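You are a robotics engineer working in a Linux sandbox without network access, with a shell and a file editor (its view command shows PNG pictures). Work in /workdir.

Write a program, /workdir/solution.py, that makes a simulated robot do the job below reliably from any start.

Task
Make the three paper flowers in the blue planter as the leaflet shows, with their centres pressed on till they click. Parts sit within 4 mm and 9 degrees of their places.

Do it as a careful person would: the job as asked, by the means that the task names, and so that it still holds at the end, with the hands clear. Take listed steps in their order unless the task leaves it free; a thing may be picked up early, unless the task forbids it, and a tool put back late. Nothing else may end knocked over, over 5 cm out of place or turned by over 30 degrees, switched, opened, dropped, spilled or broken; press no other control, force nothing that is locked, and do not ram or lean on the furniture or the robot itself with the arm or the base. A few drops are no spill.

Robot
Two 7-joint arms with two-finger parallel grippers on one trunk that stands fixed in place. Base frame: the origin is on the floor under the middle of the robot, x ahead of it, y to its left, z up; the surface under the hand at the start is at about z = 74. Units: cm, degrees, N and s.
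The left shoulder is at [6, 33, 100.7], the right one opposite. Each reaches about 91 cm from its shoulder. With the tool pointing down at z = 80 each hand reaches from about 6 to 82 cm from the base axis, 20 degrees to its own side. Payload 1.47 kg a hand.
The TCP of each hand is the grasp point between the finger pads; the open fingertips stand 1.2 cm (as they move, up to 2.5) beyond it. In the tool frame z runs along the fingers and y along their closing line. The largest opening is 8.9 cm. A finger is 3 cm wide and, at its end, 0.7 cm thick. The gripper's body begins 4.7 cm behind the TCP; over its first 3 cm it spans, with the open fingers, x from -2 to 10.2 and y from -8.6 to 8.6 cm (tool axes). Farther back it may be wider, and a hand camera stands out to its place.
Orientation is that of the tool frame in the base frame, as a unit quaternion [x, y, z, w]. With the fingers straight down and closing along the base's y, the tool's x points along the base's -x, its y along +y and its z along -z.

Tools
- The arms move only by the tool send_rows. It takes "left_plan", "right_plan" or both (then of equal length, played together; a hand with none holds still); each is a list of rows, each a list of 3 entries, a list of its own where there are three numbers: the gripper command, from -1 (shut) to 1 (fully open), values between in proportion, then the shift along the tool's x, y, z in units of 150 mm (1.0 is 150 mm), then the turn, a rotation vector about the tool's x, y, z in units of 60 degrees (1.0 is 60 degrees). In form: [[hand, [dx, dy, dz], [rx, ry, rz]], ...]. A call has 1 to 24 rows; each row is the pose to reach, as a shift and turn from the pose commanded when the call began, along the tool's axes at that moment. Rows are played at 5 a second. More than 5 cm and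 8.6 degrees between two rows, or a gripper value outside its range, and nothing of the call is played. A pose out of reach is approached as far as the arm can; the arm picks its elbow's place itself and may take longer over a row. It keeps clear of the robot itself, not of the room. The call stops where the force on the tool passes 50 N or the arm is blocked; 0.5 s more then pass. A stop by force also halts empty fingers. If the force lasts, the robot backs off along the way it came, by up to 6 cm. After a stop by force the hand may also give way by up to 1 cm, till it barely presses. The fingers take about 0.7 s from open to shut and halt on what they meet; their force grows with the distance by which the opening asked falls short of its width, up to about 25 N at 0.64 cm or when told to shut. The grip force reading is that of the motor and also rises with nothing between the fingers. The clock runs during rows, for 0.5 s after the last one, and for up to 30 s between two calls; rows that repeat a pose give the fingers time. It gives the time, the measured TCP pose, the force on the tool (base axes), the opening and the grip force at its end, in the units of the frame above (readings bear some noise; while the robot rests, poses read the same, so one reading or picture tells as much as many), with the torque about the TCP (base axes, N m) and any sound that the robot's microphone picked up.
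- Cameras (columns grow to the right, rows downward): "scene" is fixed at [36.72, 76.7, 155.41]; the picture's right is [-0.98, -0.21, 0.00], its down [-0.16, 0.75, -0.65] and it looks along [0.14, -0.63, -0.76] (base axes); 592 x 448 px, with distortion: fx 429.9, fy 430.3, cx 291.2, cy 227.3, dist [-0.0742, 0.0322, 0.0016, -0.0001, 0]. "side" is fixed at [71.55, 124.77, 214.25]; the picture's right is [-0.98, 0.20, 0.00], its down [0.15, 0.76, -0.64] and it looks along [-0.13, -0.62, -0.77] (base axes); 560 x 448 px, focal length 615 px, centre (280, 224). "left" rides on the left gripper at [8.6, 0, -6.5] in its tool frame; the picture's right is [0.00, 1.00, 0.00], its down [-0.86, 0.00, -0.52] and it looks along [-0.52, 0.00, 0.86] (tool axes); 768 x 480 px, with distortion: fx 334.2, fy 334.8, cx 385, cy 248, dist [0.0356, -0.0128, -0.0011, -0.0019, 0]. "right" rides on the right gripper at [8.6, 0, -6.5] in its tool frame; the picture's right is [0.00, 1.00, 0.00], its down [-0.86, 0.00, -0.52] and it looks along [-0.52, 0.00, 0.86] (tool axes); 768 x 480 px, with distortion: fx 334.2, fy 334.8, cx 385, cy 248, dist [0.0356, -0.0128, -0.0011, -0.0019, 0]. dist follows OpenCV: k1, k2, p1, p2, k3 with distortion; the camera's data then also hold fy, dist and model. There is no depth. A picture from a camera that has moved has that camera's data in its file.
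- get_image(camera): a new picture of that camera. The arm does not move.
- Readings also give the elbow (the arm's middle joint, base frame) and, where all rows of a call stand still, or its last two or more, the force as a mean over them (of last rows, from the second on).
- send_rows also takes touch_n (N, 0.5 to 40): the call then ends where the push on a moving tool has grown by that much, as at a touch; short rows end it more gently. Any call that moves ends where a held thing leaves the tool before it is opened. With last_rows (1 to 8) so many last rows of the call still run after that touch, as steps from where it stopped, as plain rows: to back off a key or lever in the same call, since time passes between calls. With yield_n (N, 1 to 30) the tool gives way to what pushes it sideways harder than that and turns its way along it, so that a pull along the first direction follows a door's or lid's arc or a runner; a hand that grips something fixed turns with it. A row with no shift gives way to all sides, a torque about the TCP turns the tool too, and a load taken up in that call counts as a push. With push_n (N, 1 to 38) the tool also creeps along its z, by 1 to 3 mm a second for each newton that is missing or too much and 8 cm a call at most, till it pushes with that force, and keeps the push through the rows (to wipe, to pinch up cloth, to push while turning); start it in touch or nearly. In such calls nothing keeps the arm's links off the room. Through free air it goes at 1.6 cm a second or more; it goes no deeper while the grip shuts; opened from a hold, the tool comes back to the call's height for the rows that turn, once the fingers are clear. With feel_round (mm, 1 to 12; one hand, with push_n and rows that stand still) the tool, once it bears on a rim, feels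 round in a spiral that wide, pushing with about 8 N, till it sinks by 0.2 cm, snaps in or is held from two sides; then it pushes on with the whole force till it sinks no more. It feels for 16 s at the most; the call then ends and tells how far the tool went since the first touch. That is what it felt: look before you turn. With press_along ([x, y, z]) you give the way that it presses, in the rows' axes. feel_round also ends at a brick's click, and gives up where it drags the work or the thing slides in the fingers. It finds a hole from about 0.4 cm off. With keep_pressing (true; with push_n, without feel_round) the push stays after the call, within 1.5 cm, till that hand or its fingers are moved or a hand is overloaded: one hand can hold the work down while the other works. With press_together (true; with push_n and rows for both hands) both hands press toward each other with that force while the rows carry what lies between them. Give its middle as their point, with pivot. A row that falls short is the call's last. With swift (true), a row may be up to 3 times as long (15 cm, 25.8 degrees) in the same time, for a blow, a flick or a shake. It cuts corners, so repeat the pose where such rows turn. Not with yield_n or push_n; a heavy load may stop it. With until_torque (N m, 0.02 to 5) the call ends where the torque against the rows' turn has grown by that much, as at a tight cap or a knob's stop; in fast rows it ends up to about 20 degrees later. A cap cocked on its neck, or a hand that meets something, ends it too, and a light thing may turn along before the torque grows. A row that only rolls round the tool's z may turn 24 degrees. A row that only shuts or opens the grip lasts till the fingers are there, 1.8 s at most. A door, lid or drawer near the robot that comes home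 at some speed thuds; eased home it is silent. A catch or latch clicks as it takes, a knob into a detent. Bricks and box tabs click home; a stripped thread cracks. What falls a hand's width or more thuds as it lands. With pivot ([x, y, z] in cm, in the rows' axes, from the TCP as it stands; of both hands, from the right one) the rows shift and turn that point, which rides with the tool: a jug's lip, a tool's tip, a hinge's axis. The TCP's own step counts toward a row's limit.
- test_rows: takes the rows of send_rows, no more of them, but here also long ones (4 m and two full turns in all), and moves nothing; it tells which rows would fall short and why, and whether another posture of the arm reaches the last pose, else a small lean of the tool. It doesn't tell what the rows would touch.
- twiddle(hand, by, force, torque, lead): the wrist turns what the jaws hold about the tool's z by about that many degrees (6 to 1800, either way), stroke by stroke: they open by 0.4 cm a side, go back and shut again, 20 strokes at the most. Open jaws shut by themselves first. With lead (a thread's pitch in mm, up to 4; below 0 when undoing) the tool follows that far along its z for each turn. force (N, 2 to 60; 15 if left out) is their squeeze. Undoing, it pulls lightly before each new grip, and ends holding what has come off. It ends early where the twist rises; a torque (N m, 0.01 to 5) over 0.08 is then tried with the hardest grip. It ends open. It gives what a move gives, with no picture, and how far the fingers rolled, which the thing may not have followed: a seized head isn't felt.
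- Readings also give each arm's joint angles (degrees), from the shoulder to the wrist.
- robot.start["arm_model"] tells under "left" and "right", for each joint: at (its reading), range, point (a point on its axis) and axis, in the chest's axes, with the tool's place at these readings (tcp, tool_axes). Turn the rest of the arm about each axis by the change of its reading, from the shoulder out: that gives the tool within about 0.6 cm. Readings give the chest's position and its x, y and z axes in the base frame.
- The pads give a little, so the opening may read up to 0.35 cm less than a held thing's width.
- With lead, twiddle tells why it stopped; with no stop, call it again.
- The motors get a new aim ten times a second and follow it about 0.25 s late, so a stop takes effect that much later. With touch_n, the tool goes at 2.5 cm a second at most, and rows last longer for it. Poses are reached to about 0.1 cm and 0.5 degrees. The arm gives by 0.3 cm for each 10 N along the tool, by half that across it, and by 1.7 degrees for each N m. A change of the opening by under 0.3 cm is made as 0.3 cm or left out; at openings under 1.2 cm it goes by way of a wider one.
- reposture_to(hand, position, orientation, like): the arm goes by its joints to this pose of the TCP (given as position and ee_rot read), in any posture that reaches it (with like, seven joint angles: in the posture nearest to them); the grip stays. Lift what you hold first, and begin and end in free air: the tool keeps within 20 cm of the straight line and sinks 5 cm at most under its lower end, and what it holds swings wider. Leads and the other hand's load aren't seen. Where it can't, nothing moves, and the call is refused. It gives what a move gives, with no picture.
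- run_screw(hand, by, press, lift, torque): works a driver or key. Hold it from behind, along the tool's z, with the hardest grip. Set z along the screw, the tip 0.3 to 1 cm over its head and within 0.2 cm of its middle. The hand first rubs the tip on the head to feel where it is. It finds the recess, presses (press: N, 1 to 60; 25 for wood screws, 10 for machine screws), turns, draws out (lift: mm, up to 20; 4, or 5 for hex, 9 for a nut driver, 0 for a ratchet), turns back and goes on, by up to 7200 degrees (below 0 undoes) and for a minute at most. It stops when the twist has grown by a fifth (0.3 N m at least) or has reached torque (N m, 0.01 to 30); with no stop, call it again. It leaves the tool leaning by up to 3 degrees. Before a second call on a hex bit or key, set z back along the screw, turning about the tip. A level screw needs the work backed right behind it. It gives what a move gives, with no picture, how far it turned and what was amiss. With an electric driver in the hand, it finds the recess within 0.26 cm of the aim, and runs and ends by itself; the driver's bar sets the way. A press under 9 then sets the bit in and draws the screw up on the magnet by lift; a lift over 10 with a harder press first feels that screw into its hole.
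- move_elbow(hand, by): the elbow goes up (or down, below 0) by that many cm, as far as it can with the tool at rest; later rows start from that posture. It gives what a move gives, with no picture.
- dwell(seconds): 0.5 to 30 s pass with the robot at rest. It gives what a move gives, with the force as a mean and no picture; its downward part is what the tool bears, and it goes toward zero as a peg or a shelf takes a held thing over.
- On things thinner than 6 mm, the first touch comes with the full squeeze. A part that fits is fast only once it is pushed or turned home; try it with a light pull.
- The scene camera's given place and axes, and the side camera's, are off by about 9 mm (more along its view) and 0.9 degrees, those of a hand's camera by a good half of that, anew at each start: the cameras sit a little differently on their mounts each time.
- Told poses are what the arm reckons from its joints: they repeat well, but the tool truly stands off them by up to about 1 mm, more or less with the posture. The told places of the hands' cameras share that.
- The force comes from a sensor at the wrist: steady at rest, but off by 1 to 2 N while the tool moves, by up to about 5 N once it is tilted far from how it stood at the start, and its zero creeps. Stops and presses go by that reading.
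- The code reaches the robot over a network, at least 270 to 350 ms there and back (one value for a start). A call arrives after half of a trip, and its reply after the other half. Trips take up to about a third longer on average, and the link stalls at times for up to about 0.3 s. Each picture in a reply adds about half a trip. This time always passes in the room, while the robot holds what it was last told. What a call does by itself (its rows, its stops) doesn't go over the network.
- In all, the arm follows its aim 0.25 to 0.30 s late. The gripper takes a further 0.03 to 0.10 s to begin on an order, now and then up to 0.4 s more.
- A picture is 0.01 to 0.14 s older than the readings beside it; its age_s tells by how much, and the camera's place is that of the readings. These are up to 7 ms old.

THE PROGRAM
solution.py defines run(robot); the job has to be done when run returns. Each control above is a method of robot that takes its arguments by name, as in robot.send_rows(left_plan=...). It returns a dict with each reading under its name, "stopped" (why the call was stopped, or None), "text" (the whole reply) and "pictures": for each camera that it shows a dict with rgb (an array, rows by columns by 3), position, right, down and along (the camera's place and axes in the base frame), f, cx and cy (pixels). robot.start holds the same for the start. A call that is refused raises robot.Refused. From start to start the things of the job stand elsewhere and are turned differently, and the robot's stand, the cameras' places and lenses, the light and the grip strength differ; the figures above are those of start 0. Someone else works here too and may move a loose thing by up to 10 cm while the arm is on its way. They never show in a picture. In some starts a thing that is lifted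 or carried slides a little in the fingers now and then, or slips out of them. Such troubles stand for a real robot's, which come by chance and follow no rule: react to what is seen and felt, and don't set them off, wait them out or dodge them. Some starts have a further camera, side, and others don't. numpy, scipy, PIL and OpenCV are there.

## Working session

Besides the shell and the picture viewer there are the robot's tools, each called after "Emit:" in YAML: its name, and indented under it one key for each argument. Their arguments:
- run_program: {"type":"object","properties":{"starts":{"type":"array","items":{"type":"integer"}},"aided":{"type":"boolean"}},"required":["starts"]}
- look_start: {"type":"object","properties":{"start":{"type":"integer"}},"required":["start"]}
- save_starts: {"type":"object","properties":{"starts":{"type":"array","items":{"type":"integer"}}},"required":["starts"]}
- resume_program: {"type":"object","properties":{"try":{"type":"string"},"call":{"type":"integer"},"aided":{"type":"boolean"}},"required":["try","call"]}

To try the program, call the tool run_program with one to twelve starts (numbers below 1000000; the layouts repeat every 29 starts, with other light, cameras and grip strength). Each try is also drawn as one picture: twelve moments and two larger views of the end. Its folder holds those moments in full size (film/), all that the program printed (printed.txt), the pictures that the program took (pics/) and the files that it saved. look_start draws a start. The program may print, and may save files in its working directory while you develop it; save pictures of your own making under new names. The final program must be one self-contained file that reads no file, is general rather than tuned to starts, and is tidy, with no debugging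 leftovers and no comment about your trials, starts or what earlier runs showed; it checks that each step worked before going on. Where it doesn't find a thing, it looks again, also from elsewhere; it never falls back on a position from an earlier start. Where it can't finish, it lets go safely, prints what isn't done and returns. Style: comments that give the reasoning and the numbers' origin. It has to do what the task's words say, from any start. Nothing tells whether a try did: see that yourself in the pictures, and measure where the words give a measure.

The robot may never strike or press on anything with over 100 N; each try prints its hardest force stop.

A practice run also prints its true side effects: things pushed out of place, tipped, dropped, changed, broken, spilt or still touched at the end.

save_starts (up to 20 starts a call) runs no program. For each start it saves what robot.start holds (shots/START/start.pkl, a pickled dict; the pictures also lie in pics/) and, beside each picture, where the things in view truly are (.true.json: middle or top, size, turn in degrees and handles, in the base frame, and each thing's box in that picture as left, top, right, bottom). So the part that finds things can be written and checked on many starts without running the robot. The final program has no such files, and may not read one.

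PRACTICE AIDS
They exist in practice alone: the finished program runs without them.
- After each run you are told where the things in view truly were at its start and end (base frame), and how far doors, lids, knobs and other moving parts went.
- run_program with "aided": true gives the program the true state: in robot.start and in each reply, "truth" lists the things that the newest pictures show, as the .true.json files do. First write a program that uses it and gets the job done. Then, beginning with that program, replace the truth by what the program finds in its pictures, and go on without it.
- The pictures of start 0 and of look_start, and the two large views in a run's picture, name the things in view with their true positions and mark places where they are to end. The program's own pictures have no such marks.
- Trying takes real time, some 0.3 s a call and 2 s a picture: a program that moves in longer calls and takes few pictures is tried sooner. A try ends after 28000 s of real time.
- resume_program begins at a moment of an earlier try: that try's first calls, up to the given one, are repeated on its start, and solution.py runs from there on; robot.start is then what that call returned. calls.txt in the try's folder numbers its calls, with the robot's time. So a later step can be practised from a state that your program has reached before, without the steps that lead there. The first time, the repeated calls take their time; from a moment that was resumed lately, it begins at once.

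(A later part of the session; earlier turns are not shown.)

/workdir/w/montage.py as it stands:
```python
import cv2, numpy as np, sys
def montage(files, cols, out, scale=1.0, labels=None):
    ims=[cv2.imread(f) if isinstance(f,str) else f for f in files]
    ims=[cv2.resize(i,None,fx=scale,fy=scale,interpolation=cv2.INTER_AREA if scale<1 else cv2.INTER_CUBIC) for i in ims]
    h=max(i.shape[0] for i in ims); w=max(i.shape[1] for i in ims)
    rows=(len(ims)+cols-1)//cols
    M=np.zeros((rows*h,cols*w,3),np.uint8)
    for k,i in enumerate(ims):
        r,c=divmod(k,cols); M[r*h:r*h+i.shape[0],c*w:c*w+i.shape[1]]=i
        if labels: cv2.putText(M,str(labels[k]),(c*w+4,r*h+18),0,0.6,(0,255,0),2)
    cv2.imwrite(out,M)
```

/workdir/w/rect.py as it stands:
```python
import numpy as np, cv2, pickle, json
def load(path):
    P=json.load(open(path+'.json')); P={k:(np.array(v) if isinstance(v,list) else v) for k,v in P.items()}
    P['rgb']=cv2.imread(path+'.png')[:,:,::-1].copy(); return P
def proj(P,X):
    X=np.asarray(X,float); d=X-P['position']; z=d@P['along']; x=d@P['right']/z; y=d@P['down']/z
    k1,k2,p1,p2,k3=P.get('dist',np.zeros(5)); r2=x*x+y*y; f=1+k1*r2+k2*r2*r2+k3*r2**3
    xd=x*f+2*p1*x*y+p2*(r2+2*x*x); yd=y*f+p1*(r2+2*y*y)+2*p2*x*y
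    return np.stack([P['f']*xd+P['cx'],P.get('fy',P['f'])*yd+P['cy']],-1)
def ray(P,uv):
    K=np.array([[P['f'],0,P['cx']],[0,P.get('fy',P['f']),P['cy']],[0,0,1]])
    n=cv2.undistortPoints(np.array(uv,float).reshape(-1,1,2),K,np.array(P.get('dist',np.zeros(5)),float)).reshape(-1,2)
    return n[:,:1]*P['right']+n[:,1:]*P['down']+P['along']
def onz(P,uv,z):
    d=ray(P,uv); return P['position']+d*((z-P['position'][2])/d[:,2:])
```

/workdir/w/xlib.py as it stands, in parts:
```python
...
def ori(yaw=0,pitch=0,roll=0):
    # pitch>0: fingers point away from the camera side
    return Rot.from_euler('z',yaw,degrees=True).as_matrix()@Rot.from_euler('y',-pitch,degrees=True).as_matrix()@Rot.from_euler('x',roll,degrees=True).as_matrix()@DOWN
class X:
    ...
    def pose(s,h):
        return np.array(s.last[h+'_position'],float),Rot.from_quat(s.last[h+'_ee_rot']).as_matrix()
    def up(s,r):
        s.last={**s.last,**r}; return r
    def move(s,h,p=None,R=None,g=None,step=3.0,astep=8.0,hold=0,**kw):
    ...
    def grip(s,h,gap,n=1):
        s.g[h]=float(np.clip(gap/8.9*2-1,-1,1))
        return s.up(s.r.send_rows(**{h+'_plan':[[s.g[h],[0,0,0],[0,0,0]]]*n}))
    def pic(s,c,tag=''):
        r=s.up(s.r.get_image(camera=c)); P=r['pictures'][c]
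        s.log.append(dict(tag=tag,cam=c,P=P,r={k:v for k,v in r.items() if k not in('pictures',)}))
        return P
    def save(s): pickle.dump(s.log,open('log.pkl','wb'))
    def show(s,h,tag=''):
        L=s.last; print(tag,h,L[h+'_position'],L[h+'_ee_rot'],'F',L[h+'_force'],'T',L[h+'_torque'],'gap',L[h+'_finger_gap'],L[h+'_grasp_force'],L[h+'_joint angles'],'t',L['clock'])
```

View /workdir/w/m0.png

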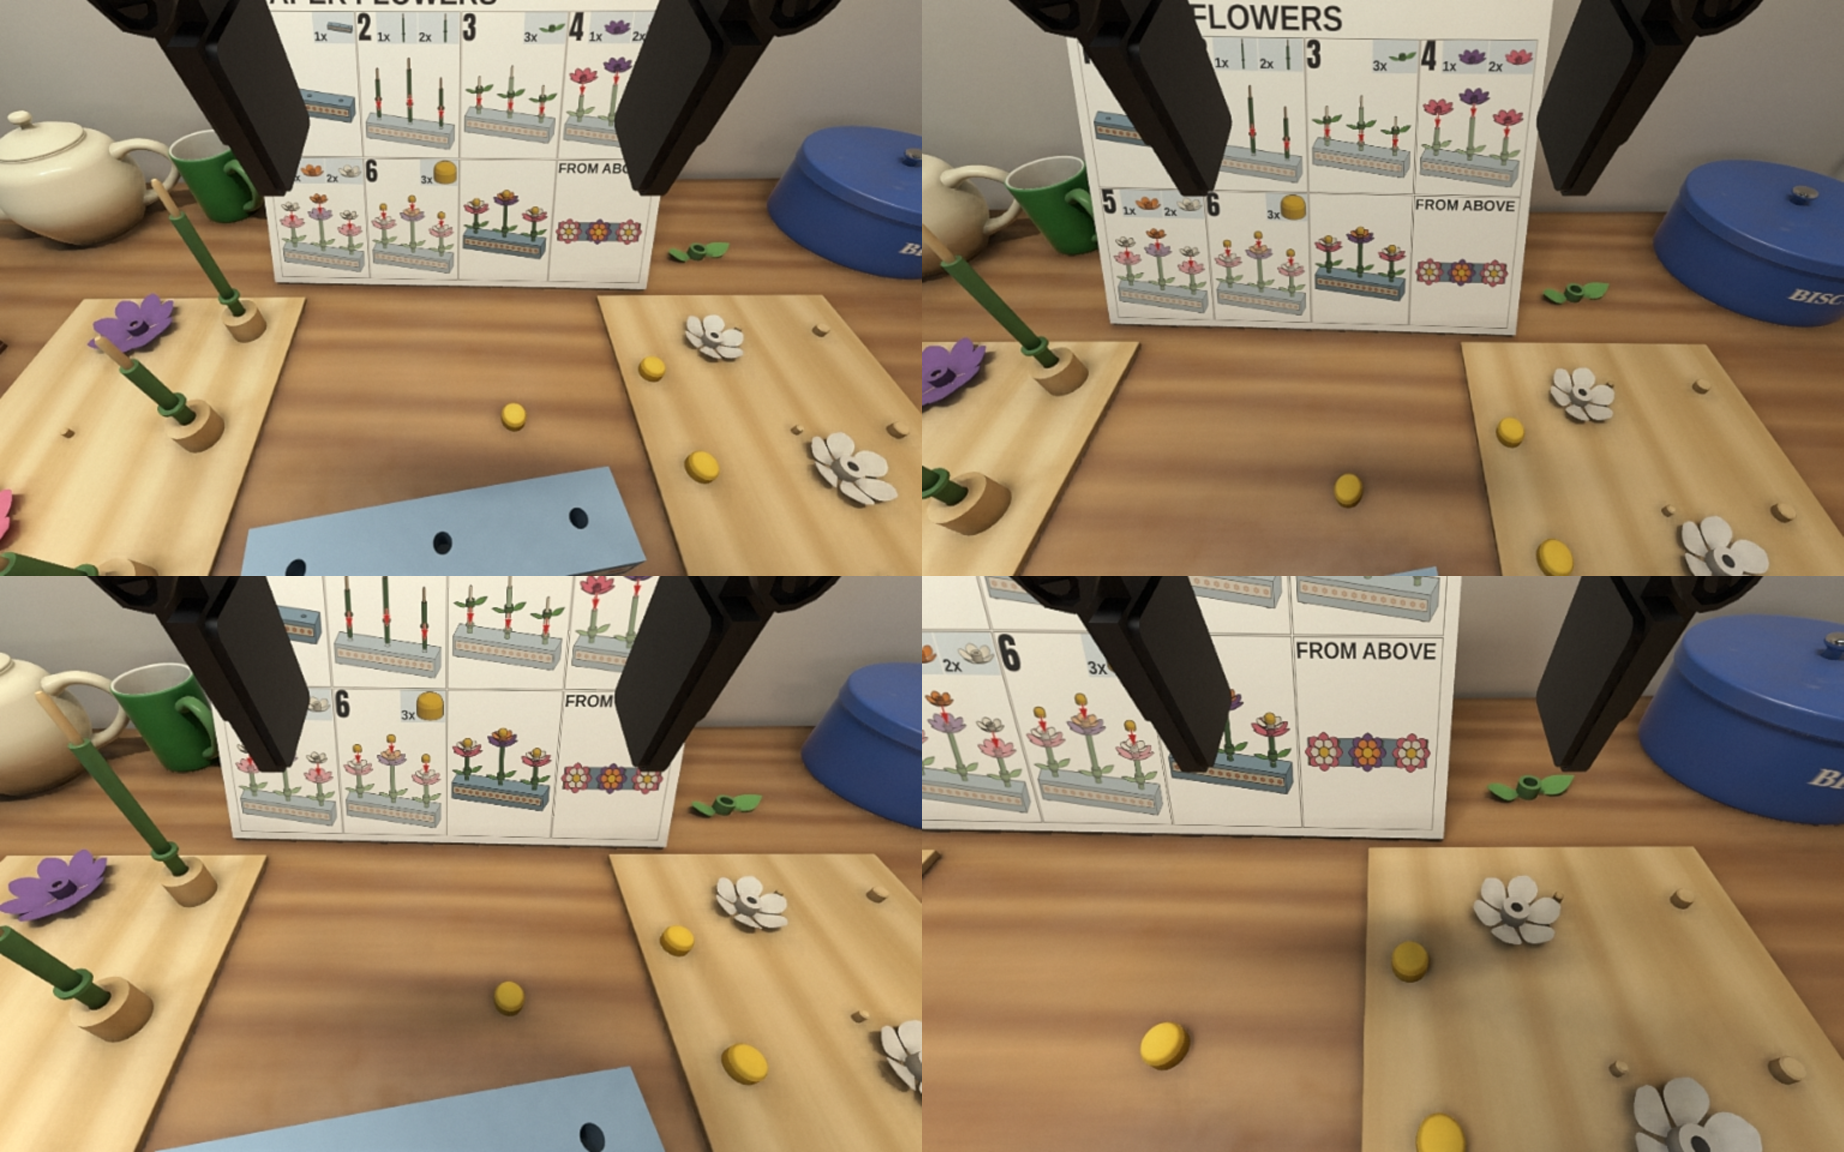

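```bash
cd /workdir/w; python3 -c "
from montage import *
R='../runs/004_start0/pics/'
im=cv2.imread(R+'016_right.png')[::-1,::-1]
a=cv2.resize(im[110:190,310:440],None,fx=7,fy=7,interpolation=cv2.INTER_CUBIC)
im=cv2.imread(R+'013_right.png')[::-1,::-1]
b=cv2.resize(im[0:90,370:480],None,fx=6,fy=6,interpolation=cv2.INTER_CUBIC)
montage([a,b],2,'a.png')
ims=[cv2.imread(R+f) for f in ('020_right.png','025_right.png','027_right.png','032_left.png')]
montage(ims,2,'m0.png',1.0)
"
```

```text
(no output)
```

View /workdir/w/a.png

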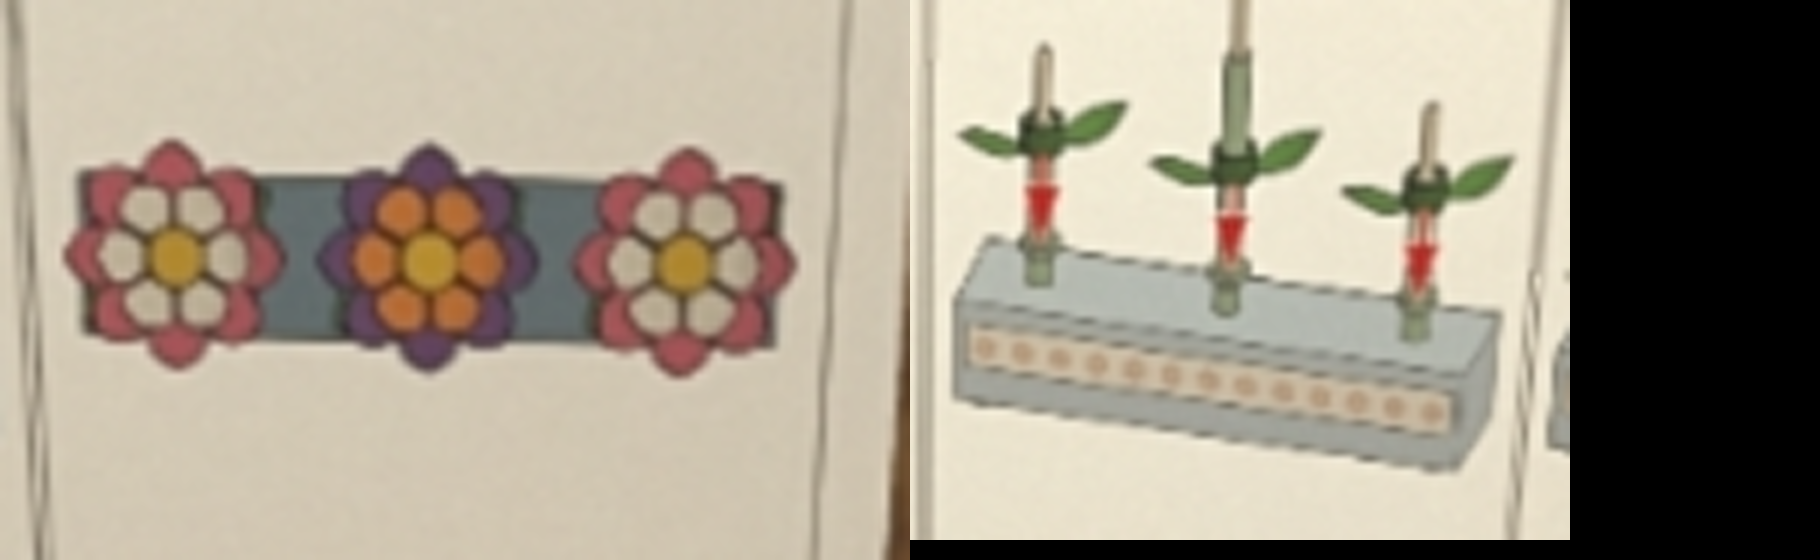

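View /workdir/w/m0.png

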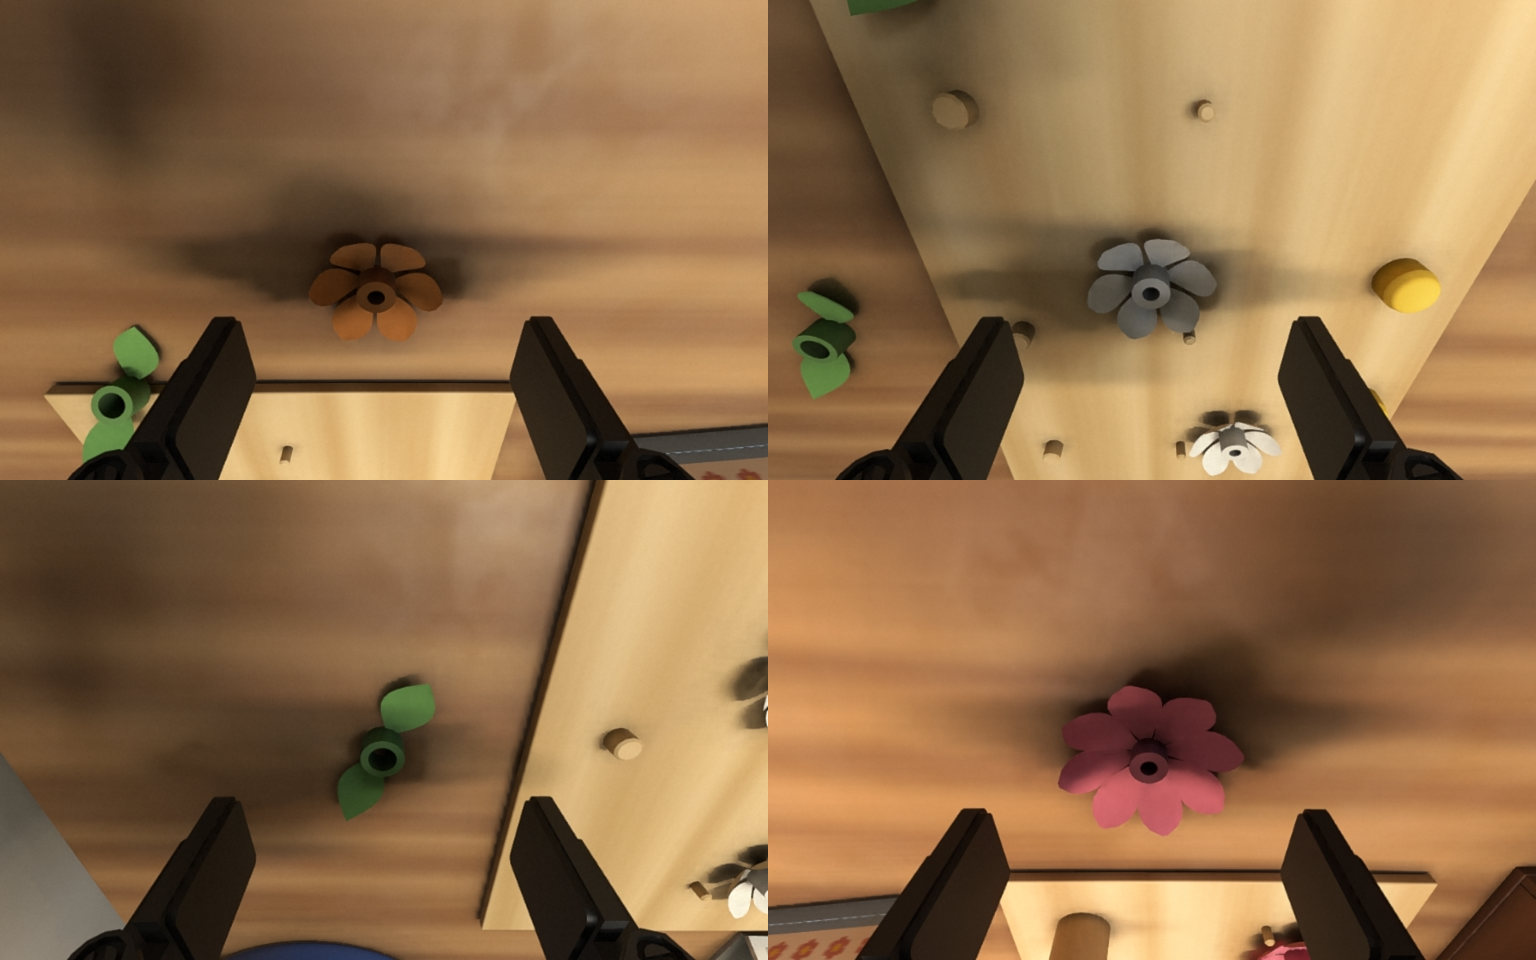

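```bash
cd /workdir/w; python3 - <<'E'
import pickle, numpy as np, cv2
from rect import *
from montage import montage
np.set_printoptions(precision=2,suppress=True)
L=pickle.load(open('../runs/004_start0/log.pkl','rb'))
for e in L:
    h=e['cam']; print(e['tag'],e['r'][h+'_position'],e['r'][h+'_elbow'],e['r'][h+'_joint angles'])
# top-down mosaics from the side camera
ims=[]
for s in (0,12,20):
    P=load(f'../shots/{s}/pics/000_side')
    xs=np.arange(110,15,-0.2); ys=np.arange(95,-85,-0.2)
    G=np.stack(np.broadcast_arrays(xs[:,None],ys[None,:],74.0),-1)
    uv=proj(P,G).astype(np.float32)
    im=cv2.remap(P['rgb'][:,:,::-1].copy(),uv[...,0],uv[...,1],cv2.INTER_LINEAR)
    for x in range(20,111,10): cv2.line(im,(0,int((110-x)*5)),(12,int((110-x)*5)),(0,255,0)); cv2.putText(im,str(x),(14,int((110-x)*5)+4),0,0.4,(0,255,0))
    for y in range(-80,91,10): cv2.line(im,(int((95-y)*5),0),(int((95-y)*5),12),(0,255,0)); cv2.putText(im,str(y),(int((95-y)*5)-8,24),0,0.4,(0,255,0))
    ims.append(im)
montage(ims[:2],1,'m0.png')
E
```

```text
Traceback (most recent call last):
  File "<stdin>", line 7, in <module>
KeyError: 'right_position'
```

View /workdir/w/m0.png

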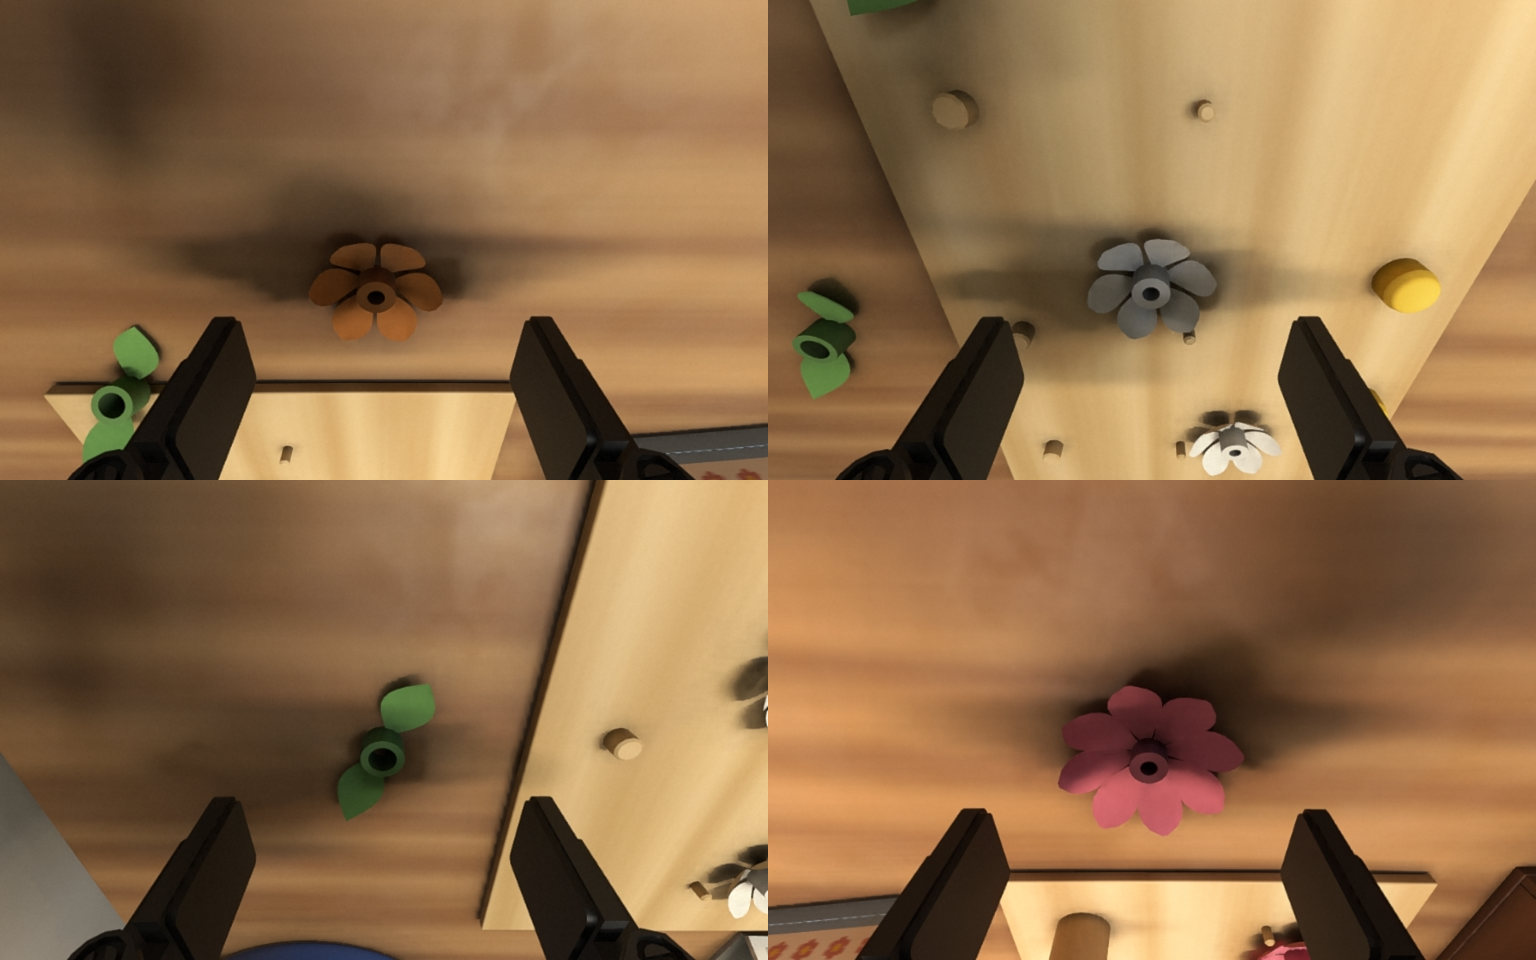

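```bash
cd /workdir/w; sed -i "s/r={k:v for k,v in r.items() if k not in('pictures',)}/r={k:v for k,v in s.last.items() if k not in('pictures','arm_model')}/" xlib.py; python3 - <<'E'
import pickle, numpy as np, cv2
from rect import *
from montage import montage
np.set_printoptions(precision=2,suppress=True)
L=pickle.load(open('../runs/004_start0/log.pkl','rb'))
print(L[0]['r'])
ims=[]
for s in (0,12):
    P=load(f'../shots/{s}/pics/000_side')
    xs=np.arange(110,15,-0.2); ys=np.arange(95,-85,-0.2)
    G=np.stack(np.broadcast_arrays(xs[:,None],ys[None,:],74.0),-1)
    uv=proj(P,G).astype(np.float32)
    im=cv2.remap(P['rgb'][:,:,::-1].copy(),uv[...,0],uv[...,1],cv2.INTER_LINEAR)
    for x in range(20,111,10): cv2.line(im,(0,int((110-x)*5)),(12,int((110-x)*5)),(0,255,0)); cv2.putText(im,str(x),(14,int((110-x)*5)+4),0,0.4,(0,255,0))
    for y in range(-80,91,10): cv2.line(im,(int((95-y)*5),0),(int((95-y)*5),12),(0,255,0)); cv2.putText(im,str(y),(int((95-y)*5)-8,24),0,0.4,(0,255,0))
    ims.append(im)
montage(ims[:2],1,'top.png')
E
```

```text
{'stopped': None, 'text': 'taken', 'taken': ''}
```

View /workdir/w/top.png

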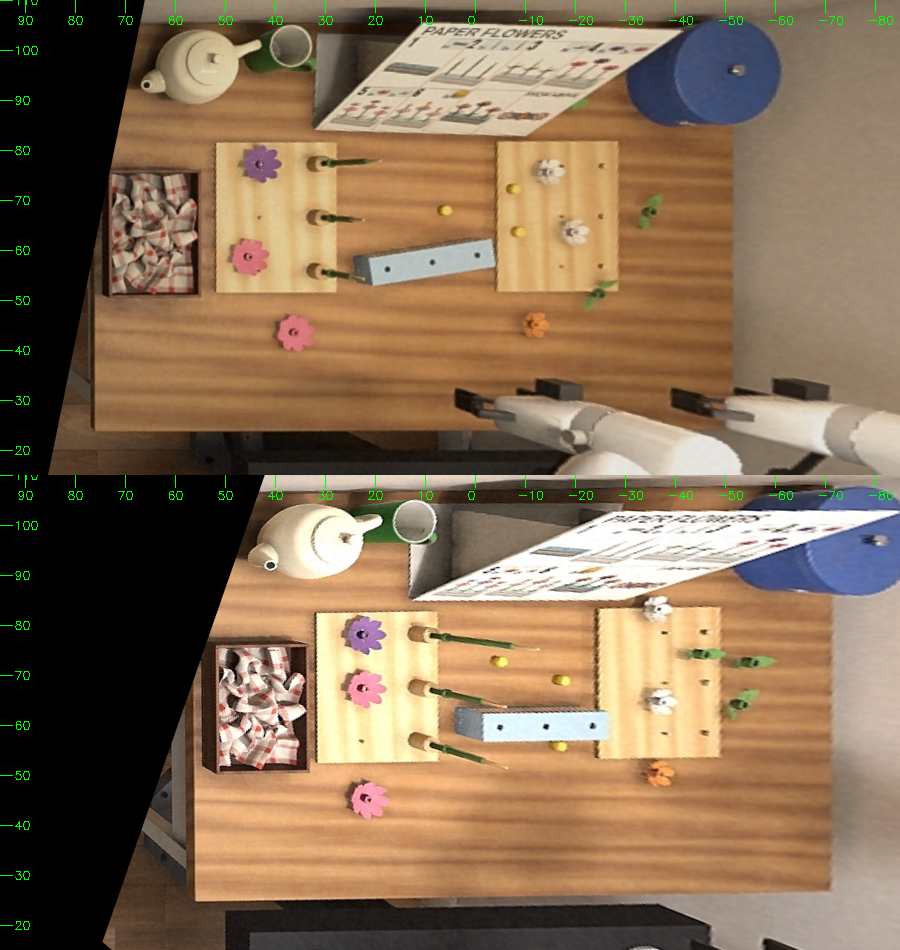

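```bash
cd /workdir/w; cat > e2.py <<'E'
def Q(R): return list(map(float,Rot.from_matrix(R).as_quat()))
def run(robot):
    x=X(robot)
    def sh(h,t=''):
        L=x.last; print(t,h,L[h+'_position'],'E',L[h+'_elbow'],L[h+'_joint angles'],L['clock'])
    x.move('left',[35,45,105],ori()); sh('left')
    x.move('right',[55,-10,103],ori(0,0)); sh('right')
    x.move('right',[55,-10,103],ori(90,0)); sh('right')
    x.move('right',[55,-10,103],ori(179,0)); sh('right')
    x.move('right',[55,-10,103],ori(-179,0)); sh('right')
    x.move('right',[70,-5,95],ori(180,-60)); sh('right')
    x.pic('right','leaflet')
    x.move('right',[79,-3.5,83],ori(180,-70)); sh('right')
    x.pic('right','above')
    x.move('right',[78,4.5,84],ori(180,-70)); sh('right')
    x.pic('right','final')
    x.move('right',[78,0,92],ori(180,-70)); sh('right')
    x.move('right',[83,3,96],ori(180,-70)); sh('right')
    x.pic('right','step3')
    x.move('right',[70,-5,98],ori(180,-60)); sh('right')
    x.move('right',[55,-10,103],ori(180,0)); sh('right')
    x.move('right',[55,-10,103],ori(90,0)); sh('right')
    x.move('right',[55,-10,103],ori(0,0)); sh('right')
    x.move('right',[40,-10,95],ori(0,0)); sh('right')
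    r=x.up(robot.move_elbow(hand='right',by=10)); print(r['text'][:200]); sh('right','elbow')
    # the right gripper seen from the left camera
    x.grip('right',2.0,3)
    x.move('left',[38,20,100],ori(-45,0)); sh('left')
    x.move('left',[40,6,92],ori(-90,40)); sh('left')
    x.pic('left','gripper')
    x.move('right',[40,-10,95],ori(90,0)); sh('right')
    x.pic('left','gripper')
    x.move('right',[40,-10,95],ori(0,0)); sh('right')
    x.move('left',[40,4,100],ori(-90,60)); sh('left')
    x.pic('left','gripper')
    x.save()
E
cat xlib.py e2.py > ../solution.py
```

```text
(no output)
```

Emit:
run_program:
  starts: [0]

```text
start 0: the program ran to its end; ended at 44 s after 29 calls; force stops 0; side effects: none; picture: runs/005_start0/film.png
truly, at the start (base frame, cm): flower planter middle [56.9, 13.2, 76.3], turned -81.0 degrees; short stem middle [54.9, 33.5, 81.6], turned 90.0 degrees; leaf pair middle [50.1, -22.6, 75.4], turned -21.0 degrees; large petal ring middle [42.5, 37.4, 74.7], turned -169.0 degrees; small petal ring middle [62.4, -17.3, 75.4], turned -139.0 degrees; tall stem middle [76.1, 33.5, 83.6], turned 90.0 degrees; leaf pair middle [87.6, -16.7, 74.7], turned -79.0 degrees; large petal ring middle [76.1, 44.5, 75.5], turned 90.0 degrees; small petal ring middle [44.0, -10.2, 74.6], turned 27.0 degrees; short stem middle [65.5, 33.5, 81.6], turned 90.0 degrees; leaf pair middle [66.3, -33.4, 74.7], turned 154.0 degrees; large petal ring middle [57.7, 46.9, 75.5], turned -123.0 degrees; small petal ring middle [74.3, -12.4, 75.4], turned 33.0 degrees; flower centre middle [66.8, 7.4, 74.8], turned -154.0 degrees; flower centre middle [62.5, -6.5, 75.6], turned -31.0 degrees; flower centre middle [71.0, -5.6, 75.6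], turned 36.0 degrees
truly, at the end (base frame, cm): flower planter middle [56.9, 13.2, 76.3], turned -81.0 degrees; short stem middle [54.9, 33.5, 81.6], turned 90.0 degrees; leaf pair middle [50.1, -22.6, 75.4], turned -21.0 degrees; large petal ring middle [42.5, 37.4, 74.7], turned -169.0 degrees; small petal ring middle [62.4, -17.3, 75.4], turned -139.0 degrees; tall stem middle [76.1, 33.5, 83.6], turned 90.0 degrees; leaf pair middle [87.6, -16.7, 74.7], turned -79.0 degrees; large petal ring middle [76.1, 44.5, 75.5], turned 90.0 degrees; small petal ring middle [44.0, -10.2, 74.6], turned 27.0 degrees; short stem middle [65.5, 33.5, 81.6], turned 90.0 degrees; leaf pair middle [66.3, -33.4, 74.7], turned 154.0 degrees; large petal ring middle [57.7, 46.9, 75.5], turned -123.0 degrees; small petal ring middle [74.3, -12.4, 75.4], turned 33.0 degrees; flower centre middle [66.8, 7.4, 74.8], turned -154.0 degrees; flower centre middle [62.5, -6.5, 75.6], turned -31.0 degrees; flower centre middle [71.0, -5.6, 75.6], turned 36.0 degrees
 left [35.0, 45.02, 105.02] E [-5.21, 53.5, 119.21] [52.2, -58.4, -45.5, 129.4, -37.6, 97.4, -161.4] 2.2
 right [55.06, -10.04, 103.03] E [16.11, -27.3, 128.1] [34.5, 12.8, -10.8, 90.8, 2.5, 76.8, -156.7] 4.3
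 right [54.88, -9.92, 102.98] E [34.31, -39.39, 107.32] [-21.3, 83.0, 125.1, 85.1, -85.1, 125.5, -175.0] 8.0
 right [54.91, -10.11, 102.88] E [35.01, -38.01, 104.98] [-17.5, 88.3, 131.6, 85.3, -92.1, 131.6, -175.5] 9.9
 right [54.94, -10.13, 102.83] E [35.0, -38.1, 105.0] [-17.6, 88.3, 131.5, 85.4, -92.1, 131.6, -175.5] 11.1
 right [54.94, -10.13, 102.83] E [35.0, -38.1, 105.0] [-17.6, 88.3, 131.5, 85.4, -92.1, 131.6, -175.5] 12.1
 right [54.94, -10.13, 102.83] E [35.0, -38.1, 105.0] [-17.6, 88.3, 131.5, 85.4, -92.1, 131.6, -175.5] 13.7
 right [54.94, -10.13, 102.83] E [35.0, -38.1, 105.0] [-17.6, 88.3, 131.5, 85.4, -92.1, 131.6, -175.5] 15.2
 right [54.94, -10.13, 102.83] E [35.0, -38.1, 105.0] [-17.6, 88.3, 131.5, 85.4, -92.1, 131.6, -175.5] 16.8
 right [54.94, -10.13, 102.83] E [35.0, -38.1, 105.0] [-17.6, 88.3, 131.5, 85.4, -92.1, 131.6, -175.5] 17.9
 right [54.94, -10.13, 102.83] E [35.0, -38.1, 105.0] [-17.6, 88.3, 131.5, 85.4, -92.1, 131.6, -175.5] 19.4
 right [54.94, -10.13, 102.83] E [35.0, -38.1, 105.0] [-17.6, 88.3, 131.5, 85.4, -92.1, 131.6, -175.5] 20.4
 right [54.94, -10.13, 102.83] E [35.0, -38.1, 105.0] [-17.6, 88.3, 131.5, 85.4, -92.1, 131.6, -175.5] 21.5
 right [55.04, -9.98, 103.05] E [35.01, -37.77, 105.21] [-17.1, 88.0, 131.6, 84.5, -92.1, 131.6, -112.1] 24.0
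 right [39.93, -10.1, 94.97] E [33.2, -45.02, 98.71] [-32.0, 99.8, 125.5, 122.8, -78.1, 125.1, -88.7] 26.1
clock: 27.4
left_position: [35.04, 44.97, 104.99]
left_ee_rot: [0.0, 1.0, 0.0, 0.0]
left_force: [-0.1, 0.0, -0.1]
left_torque: [0.0, -0.01, -0.01]
left_finger_gap: 8.89
left_grasp_force: 0.1
left_join
elbow right [39.92, -9.77, 95.09] E [32.41, -46.69, 101.7] [-36.0, 93.4, 121.6, 122.8, -74.2, 117.9, -90.2] 27.4
 left [37.95, 19.92, 99.95] E [11.52, 53.11, 121.9] [93.8, -50.1, -52.9, 132.9, -37.8, 84.6, -167.1] 32.3
 left [39.32, 9.69, 94.3] E [25.21, 53.2, 90.31] [124.1, -115.8, -60.4, 142.0, -83.1, 98.7, -175.5] 34.5
 right [39.99, -10.1, 95.07] E [33.88, -40.12, 93.29] [-21.5, 111.9, 135.9, 122.3, -86.3, 139.2, -175.6] 38.2
 right [40.04, -9.97, 94.97] E [32.7, -46.2, 101.21] [-34.9, 94.6, 122.4, 122.6, -75.4, 120.1, -89.6] 42.0
 left [39.32, 9.45, 94.54] E [25.09, 53.2, 90.19] [124.0, -116.0, -60.4, 142.2, -83.3, 97.9, -175.4] 43.1
```

```bash
cd /workdir/w; cat > xlib.py <<'E'
import numpy as np, cv2, pickle
from scipy.spatial.transform import Rotation as Rot
np.set_printoptions(precision=3, suppress=True, linewidth=160)
DOWN=np.diag([-1.,1.,-1.])
def ori(yaw=0,pitch=0,roll=0):
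    # pitch>0: fingers point away from the camera side
    return Rot.from_euler('z',yaw,degrees=True).as_matrix()@Rot.from_euler('y',-pitch,degrees=True).as_matrix()@Rot.from_euler('x',roll,degrees=True).as_matrix()@DOWN
def rod(v): return cv2.Rodrigues(np.asarray(v,float))[0]
def rvec(R): return Rot.from_matrix(R).as_rotvec()
class Kin:
    def __init__(s,start,h):
        m=start['arm_model'][h]; C=np.array(start['chest axes']).T; c=np.array(start['chest position'])
        s.at=np.array(m['at']); s.pt=np.array(m['point'])@C.T+c; s.ax=np.array(m['axis'])@C.T; s.ax/=np.linalg.norm(s.ax,axis=1)[:,None]
        s.tcp=C@m['tcp']+c; s.R=Rot.from_matrix(C@np.array(m['tool_axes']).T).as_matrix(); s.rng=np.array(m['range']); s.sh=s.pt[0]; s.sg=1 if h=='right' else -1
    def fk(s,q):
        R=np.eye(3); t=np.zeros(3); P=[];A=[]
        for i in range(7):
            P.append(R@s.pt[i]+t); A.append(R@s.ax[i])
            r=rod(s.ax[i]*np.radians(q[i]-s.at[i])); t=t+R@(s.pt[i]-r@s.pt[i]); R=R@r
        return R@s.tcp+t,R@s.R,np.array(P),np.array(A)
    def ik(s,p,R):
        w=p-24.7*R[:,2]-s.sh; az=np.degrees(np.arctan2(w[1],w[0]))
        q=np.array([s.sg*az,15,0,85,0,70,0.]); free=[0,1,3,4,5,6]
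        R0=s.fk(q)[1]; A=s.fk(q)[3]; d=R0.T@R; q[6]=np.degrees(np.arctan2(d[1,0]-d[0,1],d[0,0]+d[1,1]))*np.sign(A[6]@R0[:,2])
        for _ in range(40):
            t,Rt,P,A=s.fk(q); e=np.r_[p-t,20*rvec(R@Rt.T)]
            if np.abs(e).max()<0.01: q[6]=(q[6]+180)%360-180; return q
            J=np.vstack([np.cross(A,t-P).T,20*A.T])[:,free]
            dq=np.degrees(np.linalg.solve(J.T@J+0.3*np.eye(6),J.T@e)); q[free]+=dq*min(1,20/np.abs(dq).max())
            q[3]=max(q[3],12)
        return None
class X:
    def __init__(s,robot):
        s.r=robot; s.last=robot.start; s.g={h:(1.0 if robot.start[h+'_finger_gap']>8 else -1.0) for h in('left','right')}; s.log=[]
        s.k={h:Kin(robot.start,h) for h in s.g}
    def pose(s,h):
        return np.array(s.last[h+'_position'],float),Rot.from_quat(s.last[h+'_ee_rot']).as_matrix()
    def up(s,r):
        s.last={**s.last,**r}; return r
    def follow(s,h,path,hold=0,**kw):
        while path:
            p0,R0=s.pose(h); part,path=path[:24-hold],path[24-hold:]
            rows=[[s.g[h],list(map(float,R0.T@(p-p0)/15)),list(map(float,np.degrees(rvec(R0.T@R))/60))] for p,R in part] 
            rows+=[rows[-1]]*hold
            r=s.up(s.r.send_rows(**{h+'_plan':rows},**kw))
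            if r['stopped']: print('STOP',r['stopped']); break
        return r
    def move(s,h,p=None,R=None,g=None,step=3.0,astep=7.0,hold=0,**kw):
        p0,R0=s.pose(h)
        p=p0 if p is None else np.array(p,float); R=R0 if R is None else R
        if g is not None: s.g[h]=g
        w=rvec(R0.T@R)
        n=max(1,int(np.ceil(max(np.linalg.norm(p-p0)/step,np.degrees(np.linalg.norm(w))/astep))))
        return s.follow(h,[(p0+(p-p0)*t,R0@rod(w*t)) for t in np.arange(1,n+1)/n],hold,**kw)
    def go(s,h,p,R):
        k=s.k[h]; p=np.array(p,float); p0,R0=s.pose(h); q1=k.ik(p,R); q0=k.ik(p0,R0)
        if q1 is None or abs(q1[6])>172: print('NOIK',h,p,q1); return None
        j7=s.last[h+'_joint angles'][6]; q0[6]+=360*round((j7-q0[6])/360)
        n=max(1,int(np.ceil(max(np.linalg.norm(p-p0)/4,np.abs(q1-q0).sum()/8))))
        Rs=[k.fk(q0+(q1-q0)*t)[1] for t in np.arange(0,n+1)/n]
        m=sum(np.degrees(np.linalg.norm(rvec(a.T@b))) for a,b in zip(Rs,Rs[1:]))
        n=max(1,int(np.ceil(max(np.linalg.norm(p-p0)/4,m/6.5))))
        path=[(p0+(p-p0)*t,k.fk(q0+(q1-q0)*t)[1]) for t in np.arange(1,n+1)/n]; path[-1]=(p,R)
        while path:
            r=s.follow(h,path[:22]); path=path[22:]
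        print('go',h,p,'want',q1.round(),'got',s.last[h+'_joint angles'],'E',s.last[h+'_elbow'],k.fk(q1)[2][3].round(1),'err',(s.pose(h)[0]-p).round(2))
        return r
    def grip(s,h,gap,n=1):
        s.g[h]=float(np.clip(gap/8.9*2-1,-1,1))
        return s.up(s.r.send_rows(**{h+'_plan':[[s.g[h],[0,0,0],[0,0,0]]]*n}))
    def pic(s,c,tag=''):
        r=s.up(s.r.get_image(camera=c)); P=r['pictures'][c]
        s.log.append(dict(tag=tag,cam=c,P=P,r={k:v for k,v in s.last.items() if k not in('pictures','arm_model')}))
        return P
    def save(s): pickle.dump(s.log,open('log.pkl','wb'))
    def show(s,h,tag=''):
        L=s.last; print(tag,h,L[h+'_position'],L[h+'_ee_rot'],'F',L[h+'_force'],'T',L[h+'_torque'],'gap',L[h+'_finger_gap'],L[h+'_grasp_force'],'t',L['clock'],{k:v for k,v in L.items() if 'sound' in k or 'heard' in k})
E
python3 - <<'E'
from xlib import *
import time
st=pickle.load(open('../shots/0/start.pkl','rb'))
for h in('left','right'):
    k=Kin(st,h)
    print(k.fk(k.at)[:2])
k=Kin(st,'right'); t=time.time()
for p,R in [((55,-10,103),ori()),((55,-10,103),ori(-90)),((70,-5,95),ori(180,-60)),((79,-3.5,83),ori(180,-70)),((83,3,96),ori(180,-70)),((78,-33,75),ori(-30)),((87.6,-16.7,75.5),ori(190,-35)),((92,-26,75.5),ori(185,-50)),((84,-22,76),ori(-5,20))]:
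    print(p,k.ik(np.array(p,float),R))
print(time.time()-t)
k=Kin(st,'left')
for p,R in [((35,45,105),ori(45)),((40,6,92),ori(-90,40)),((40,4,100),ori(-90,60))]: print(p,k.ik(np.array(p,float),R))
E
```

```text
(array([ 38.39 ,  25.845, 105.7  ]), array([[-1.   , -0.001, -0.001],
       [-0.001,  1.   , -0.   ],
       [ 0.001, -0.   , -1.   ]]))
(array([ 38.423,  -7.575, 106.13 ]), array([[-1.   , -0.001, -0.001],
       [-0.001,  1.   , -0.001],
       [ 0.001, -0.001, -1.   ]]))
(55, -10, 103) [  25.143   12.37     0.      91.223    0.001   76.404 -154.836]
(55, -10, 103) [ 25.143  12.355   0.     91.244   0.001  76.399 -64.836]
(70, -5, 95) [  25.544   25.216    0.     102.306 -101.97    22.457  116.375]
(79, -3.5, 83) [  25.462   53.429    0.      78.214 -127.304   30.547  140.759]
(83, 3, 96) [ 27.726  55.286   0.     58.778 -93.505  25.992 104.099]
(78, -33, 75) [  -0.009   73.104    0.      37.02    -0.002   69.872 -149.988]
(87.6, -16.7, 75.5) [11.356 75.468  0.    46.587 -2.021 22.961  2.988]
(92, -26, 75.5) [ 4.738 85.133  0.    38.316  1.643  6.552 -1.787]
(84, -22, 76) [   9.028   70.692    0.      46.415   -6.908   43.652 -161.759]
0.013886213302612305
(35, 45, 105) [ -22.462  -32.476    0.     132.867   -0.008   79.597 -157.486]
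(40, 6, 92) [ 25.709 -10.918   0.    144.666  58.09   43.021  72.546]
(40, 4, 100) [ 19.044 -15.768   0.    143.548  74.805  58.026  61.734]
```

```bash
cd /workdir/w; cat > e2.py <<'E'
def run(robot):
    x=X(robot)
    x.go('left',[35,45,105],ori(60))
    x.go('right',[55,-10,103],ori(180,0))
    x.go('right',[70,-5,95],ori(190,-60))
    x.pic('right','leaflet')
    x.go('right',[79,-3.5,83],ori(190,-70))
    x.pic('right','above')
    x.go('right',[78,4.5,84],ori(190,-70))
    x.pic('right','final')
    x.go('right',[78,0,92],ori(190,-70))
    x.go('right',[83,3,96],ori(190,-70))
    x.pic('right','step3')
    x.go('right',[70,-5,98],ori(190,-60))
    x.go('right',[55,-10,103],ori(180,0))
    x.go('right',[40,-10,95],ori(0,0))
    x.grip('right',2.0,3)
    x.go('left',[38,20,100],ori(-90,0))
    x.go('left',[40,6,94],ori(-90,50))
    x.pic('left','gripper')
    x.go('right',[40,-10,95],ori(-90,0))
    x.pic('left','gripper')
    x.go('left',[40,10,102],ori(-90,60))
    x.pic('left','gripper')
    x.go('right',[40,-10,95],ori(0,0))
    x.pic('left','gripper')
    x.save()
E
cat xlib.py e2.py > ../solution.py
```

```text
(no output)
```

Emit:
run_program:
  starts: [0]

```text
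start 0: the program crashed; ended at 11 s after 4 calls; force stops 0; side effects: none; picture: runs/006_start0/film.png
truly, at the start (base frame, cm): flower planter middle [56.9, 13.2, 76.3], turned -81.0 degrees; short stem middle [54.9, 33.5, 81.6], turned 90.0 degrees; leaf pair middle [50.1, -22.6, 75.4], turned -21.0 degrees; large petal ring middle [42.5, 37.4, 74.7], turned -169.0 degrees; small petal ring middle [62.4, -17.3, 75.4], turned -139.0 degrees; tall stem middle [76.1, 33.5, 83.6], turned 90.0 degrees; leaf pair middle [87.6, -16.7, 74.7], turned -79.0 degrees; large petal ring middle [76.1, 44.5, 75.5], turned 90.0 degrees; small petal ring middle [44.0, -10.2, 74.6], turned 27.0 degrees; short stem middle [65.5, 33.5, 81.6], turned 90.0 degrees; leaf pair middle [66.3, -33.4, 74.7], turned 154.0 degrees; large petal ring middle [57.7, 46.9, 75.5], turned -123.0 degrees; small petal ring middle [74.3, -12.4, 75.4], turned 33.0 degrees; flower centre middle [66.8, 7.4, 74.8], turned -154.0 degrees; flower centre middle [62.5, -6.5, 75.6], turned -31.0 degrees; flower centre middle [71.0, -5.6, 75.6], turned 36.0 degrees
truly, at the end (base frame, cm): flower planter middle [56.9, 13.2, 76.3], turned -81.0 degrees; short stem middle [54.9, 33.5, 81.6], turned 90.0 degrees; leaf pair middle [50.1, -22.6, 75.4], turned -21.0 degrees; large petal ring middle [42.5, 37.4, 74.7], turned -169.0 degrees; small petal ring middle [62.4, -17.3, 75.4], turned -139.0 degrees; tall stem middle [76.1, 33.5, 83.6], turned 90.0 degrees; leaf pair middle [87.6, -16.7, 74.7], turned -79.0 degrees; large petal ring middle [76.1, 44.5, 75.5], turned 90.0 degrees; small petal ring middle [44.0, -10.2, 74.6], turned 27.0 degrees; short stem middle [65.5, 33.5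, 81.6], turned 90.0 degrees; leaf pair middle [66.3, -33.4, 74.7], turned 154.0 degrees; large petal ring middle [57.7, 46.9, 75.5], turned -123.0 degrees; small petal ring middle [74.3, -12.4, 75.4], turned 33.0 degrees; flower centre middle [66.8, 7.4, 74.8], turned -154.0 degrees; flower centre middle [62.5, -6.5, 75.6], turned -31.0 degrees; flower centre middle [71.0, -5.6, 75.6], turned 36.0 degrees
go left [ 35.  45. 105.] want [ -22.  -32.    0.  133.   -0.   80. -142.] got [37.8, -48.1, -40.5, 131.0, -29.1, 89.4, -111.3] E [-7.02, 47.4, 123.19] [ -4.5  28.7 128.2] err [-0.01  0.04  0.  ]
go right [ 55. -10. 103.] want [25. 12.  0. 91.  0. 76. 25.] got [31.8, 12.7, -7.5, 91.0, 1.7, 76.6, 24.2] E [16.12, -27.51, 128.11] [ 16.3 -28.2 128.2] err [-0.01  0.05 -0.01]
Traceback (most recent call last):
  File "solution.py", line 82, in run
    x.go('right',[70,-5,95],ori(190,-60))
    ~~~~^^^^^^^^^^^^^^^^^^^^^^^^^^^^^^^^^
  File "solution.py", line 65, in go
    r=s.follow(h,path[:22]); path=path[22:]
  File "solution.py", line 45, in follow
    r=s.up(s.r.send_rows(**{h+'_plan':rows},**kw))
           ~~~~~~~~~~~~~^^^^^^^^^^^^^^^^^^^^^^^^^
Refused: row 1 steps farther than a row can; nothing moved
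```

```bash
cd /workdir/w; python3 - <<'E'
s=open('xlib.py').read()
a=s.index("        j7=s.last[h+'_joint angles'][6]"); b=s.index("        while path:\n            r=s.follow(h,path[:22])")
s=s[:a]+'''        j7=s.last[h+'_joint angles'][6]; q0[6]+=360*round((j7-q0[6])/360)
        c=np.cross(R0[:,2],R[:,2]); sw=c/max(np.linalg.norm(c),1e-9)*np.arctan2(np.linalg.norm(c),R0[:,2]@R[:,2])
        d=(rod(sw)@R0).T@R; phi=np.arctan2(d[1,0],d[0,0])
        dq=q1-q0; want=np.radians(k.sg*(dq[6]+dq[4]*0.5-dq[0]))
        phi+=2*np.pi*round((want-phi)/2/np.pi)
        n=max(1,int(np.ceil(max(np.linalg.norm(p-p0)/4,np.degrees(np.hypot(phi,np.linalg.norm(sw)))/7.5))))
        path=[(p0+(p-p0)*t,rod(sw*t)@R0@rod([0,0,phi*t])) for t in np.arange(1,n+1)/n]
'''+s[b:]
open('xlib.py','w').write(s)
E
cat xlib.py e2.py > ../solution.py
```

```text
(no output)
```

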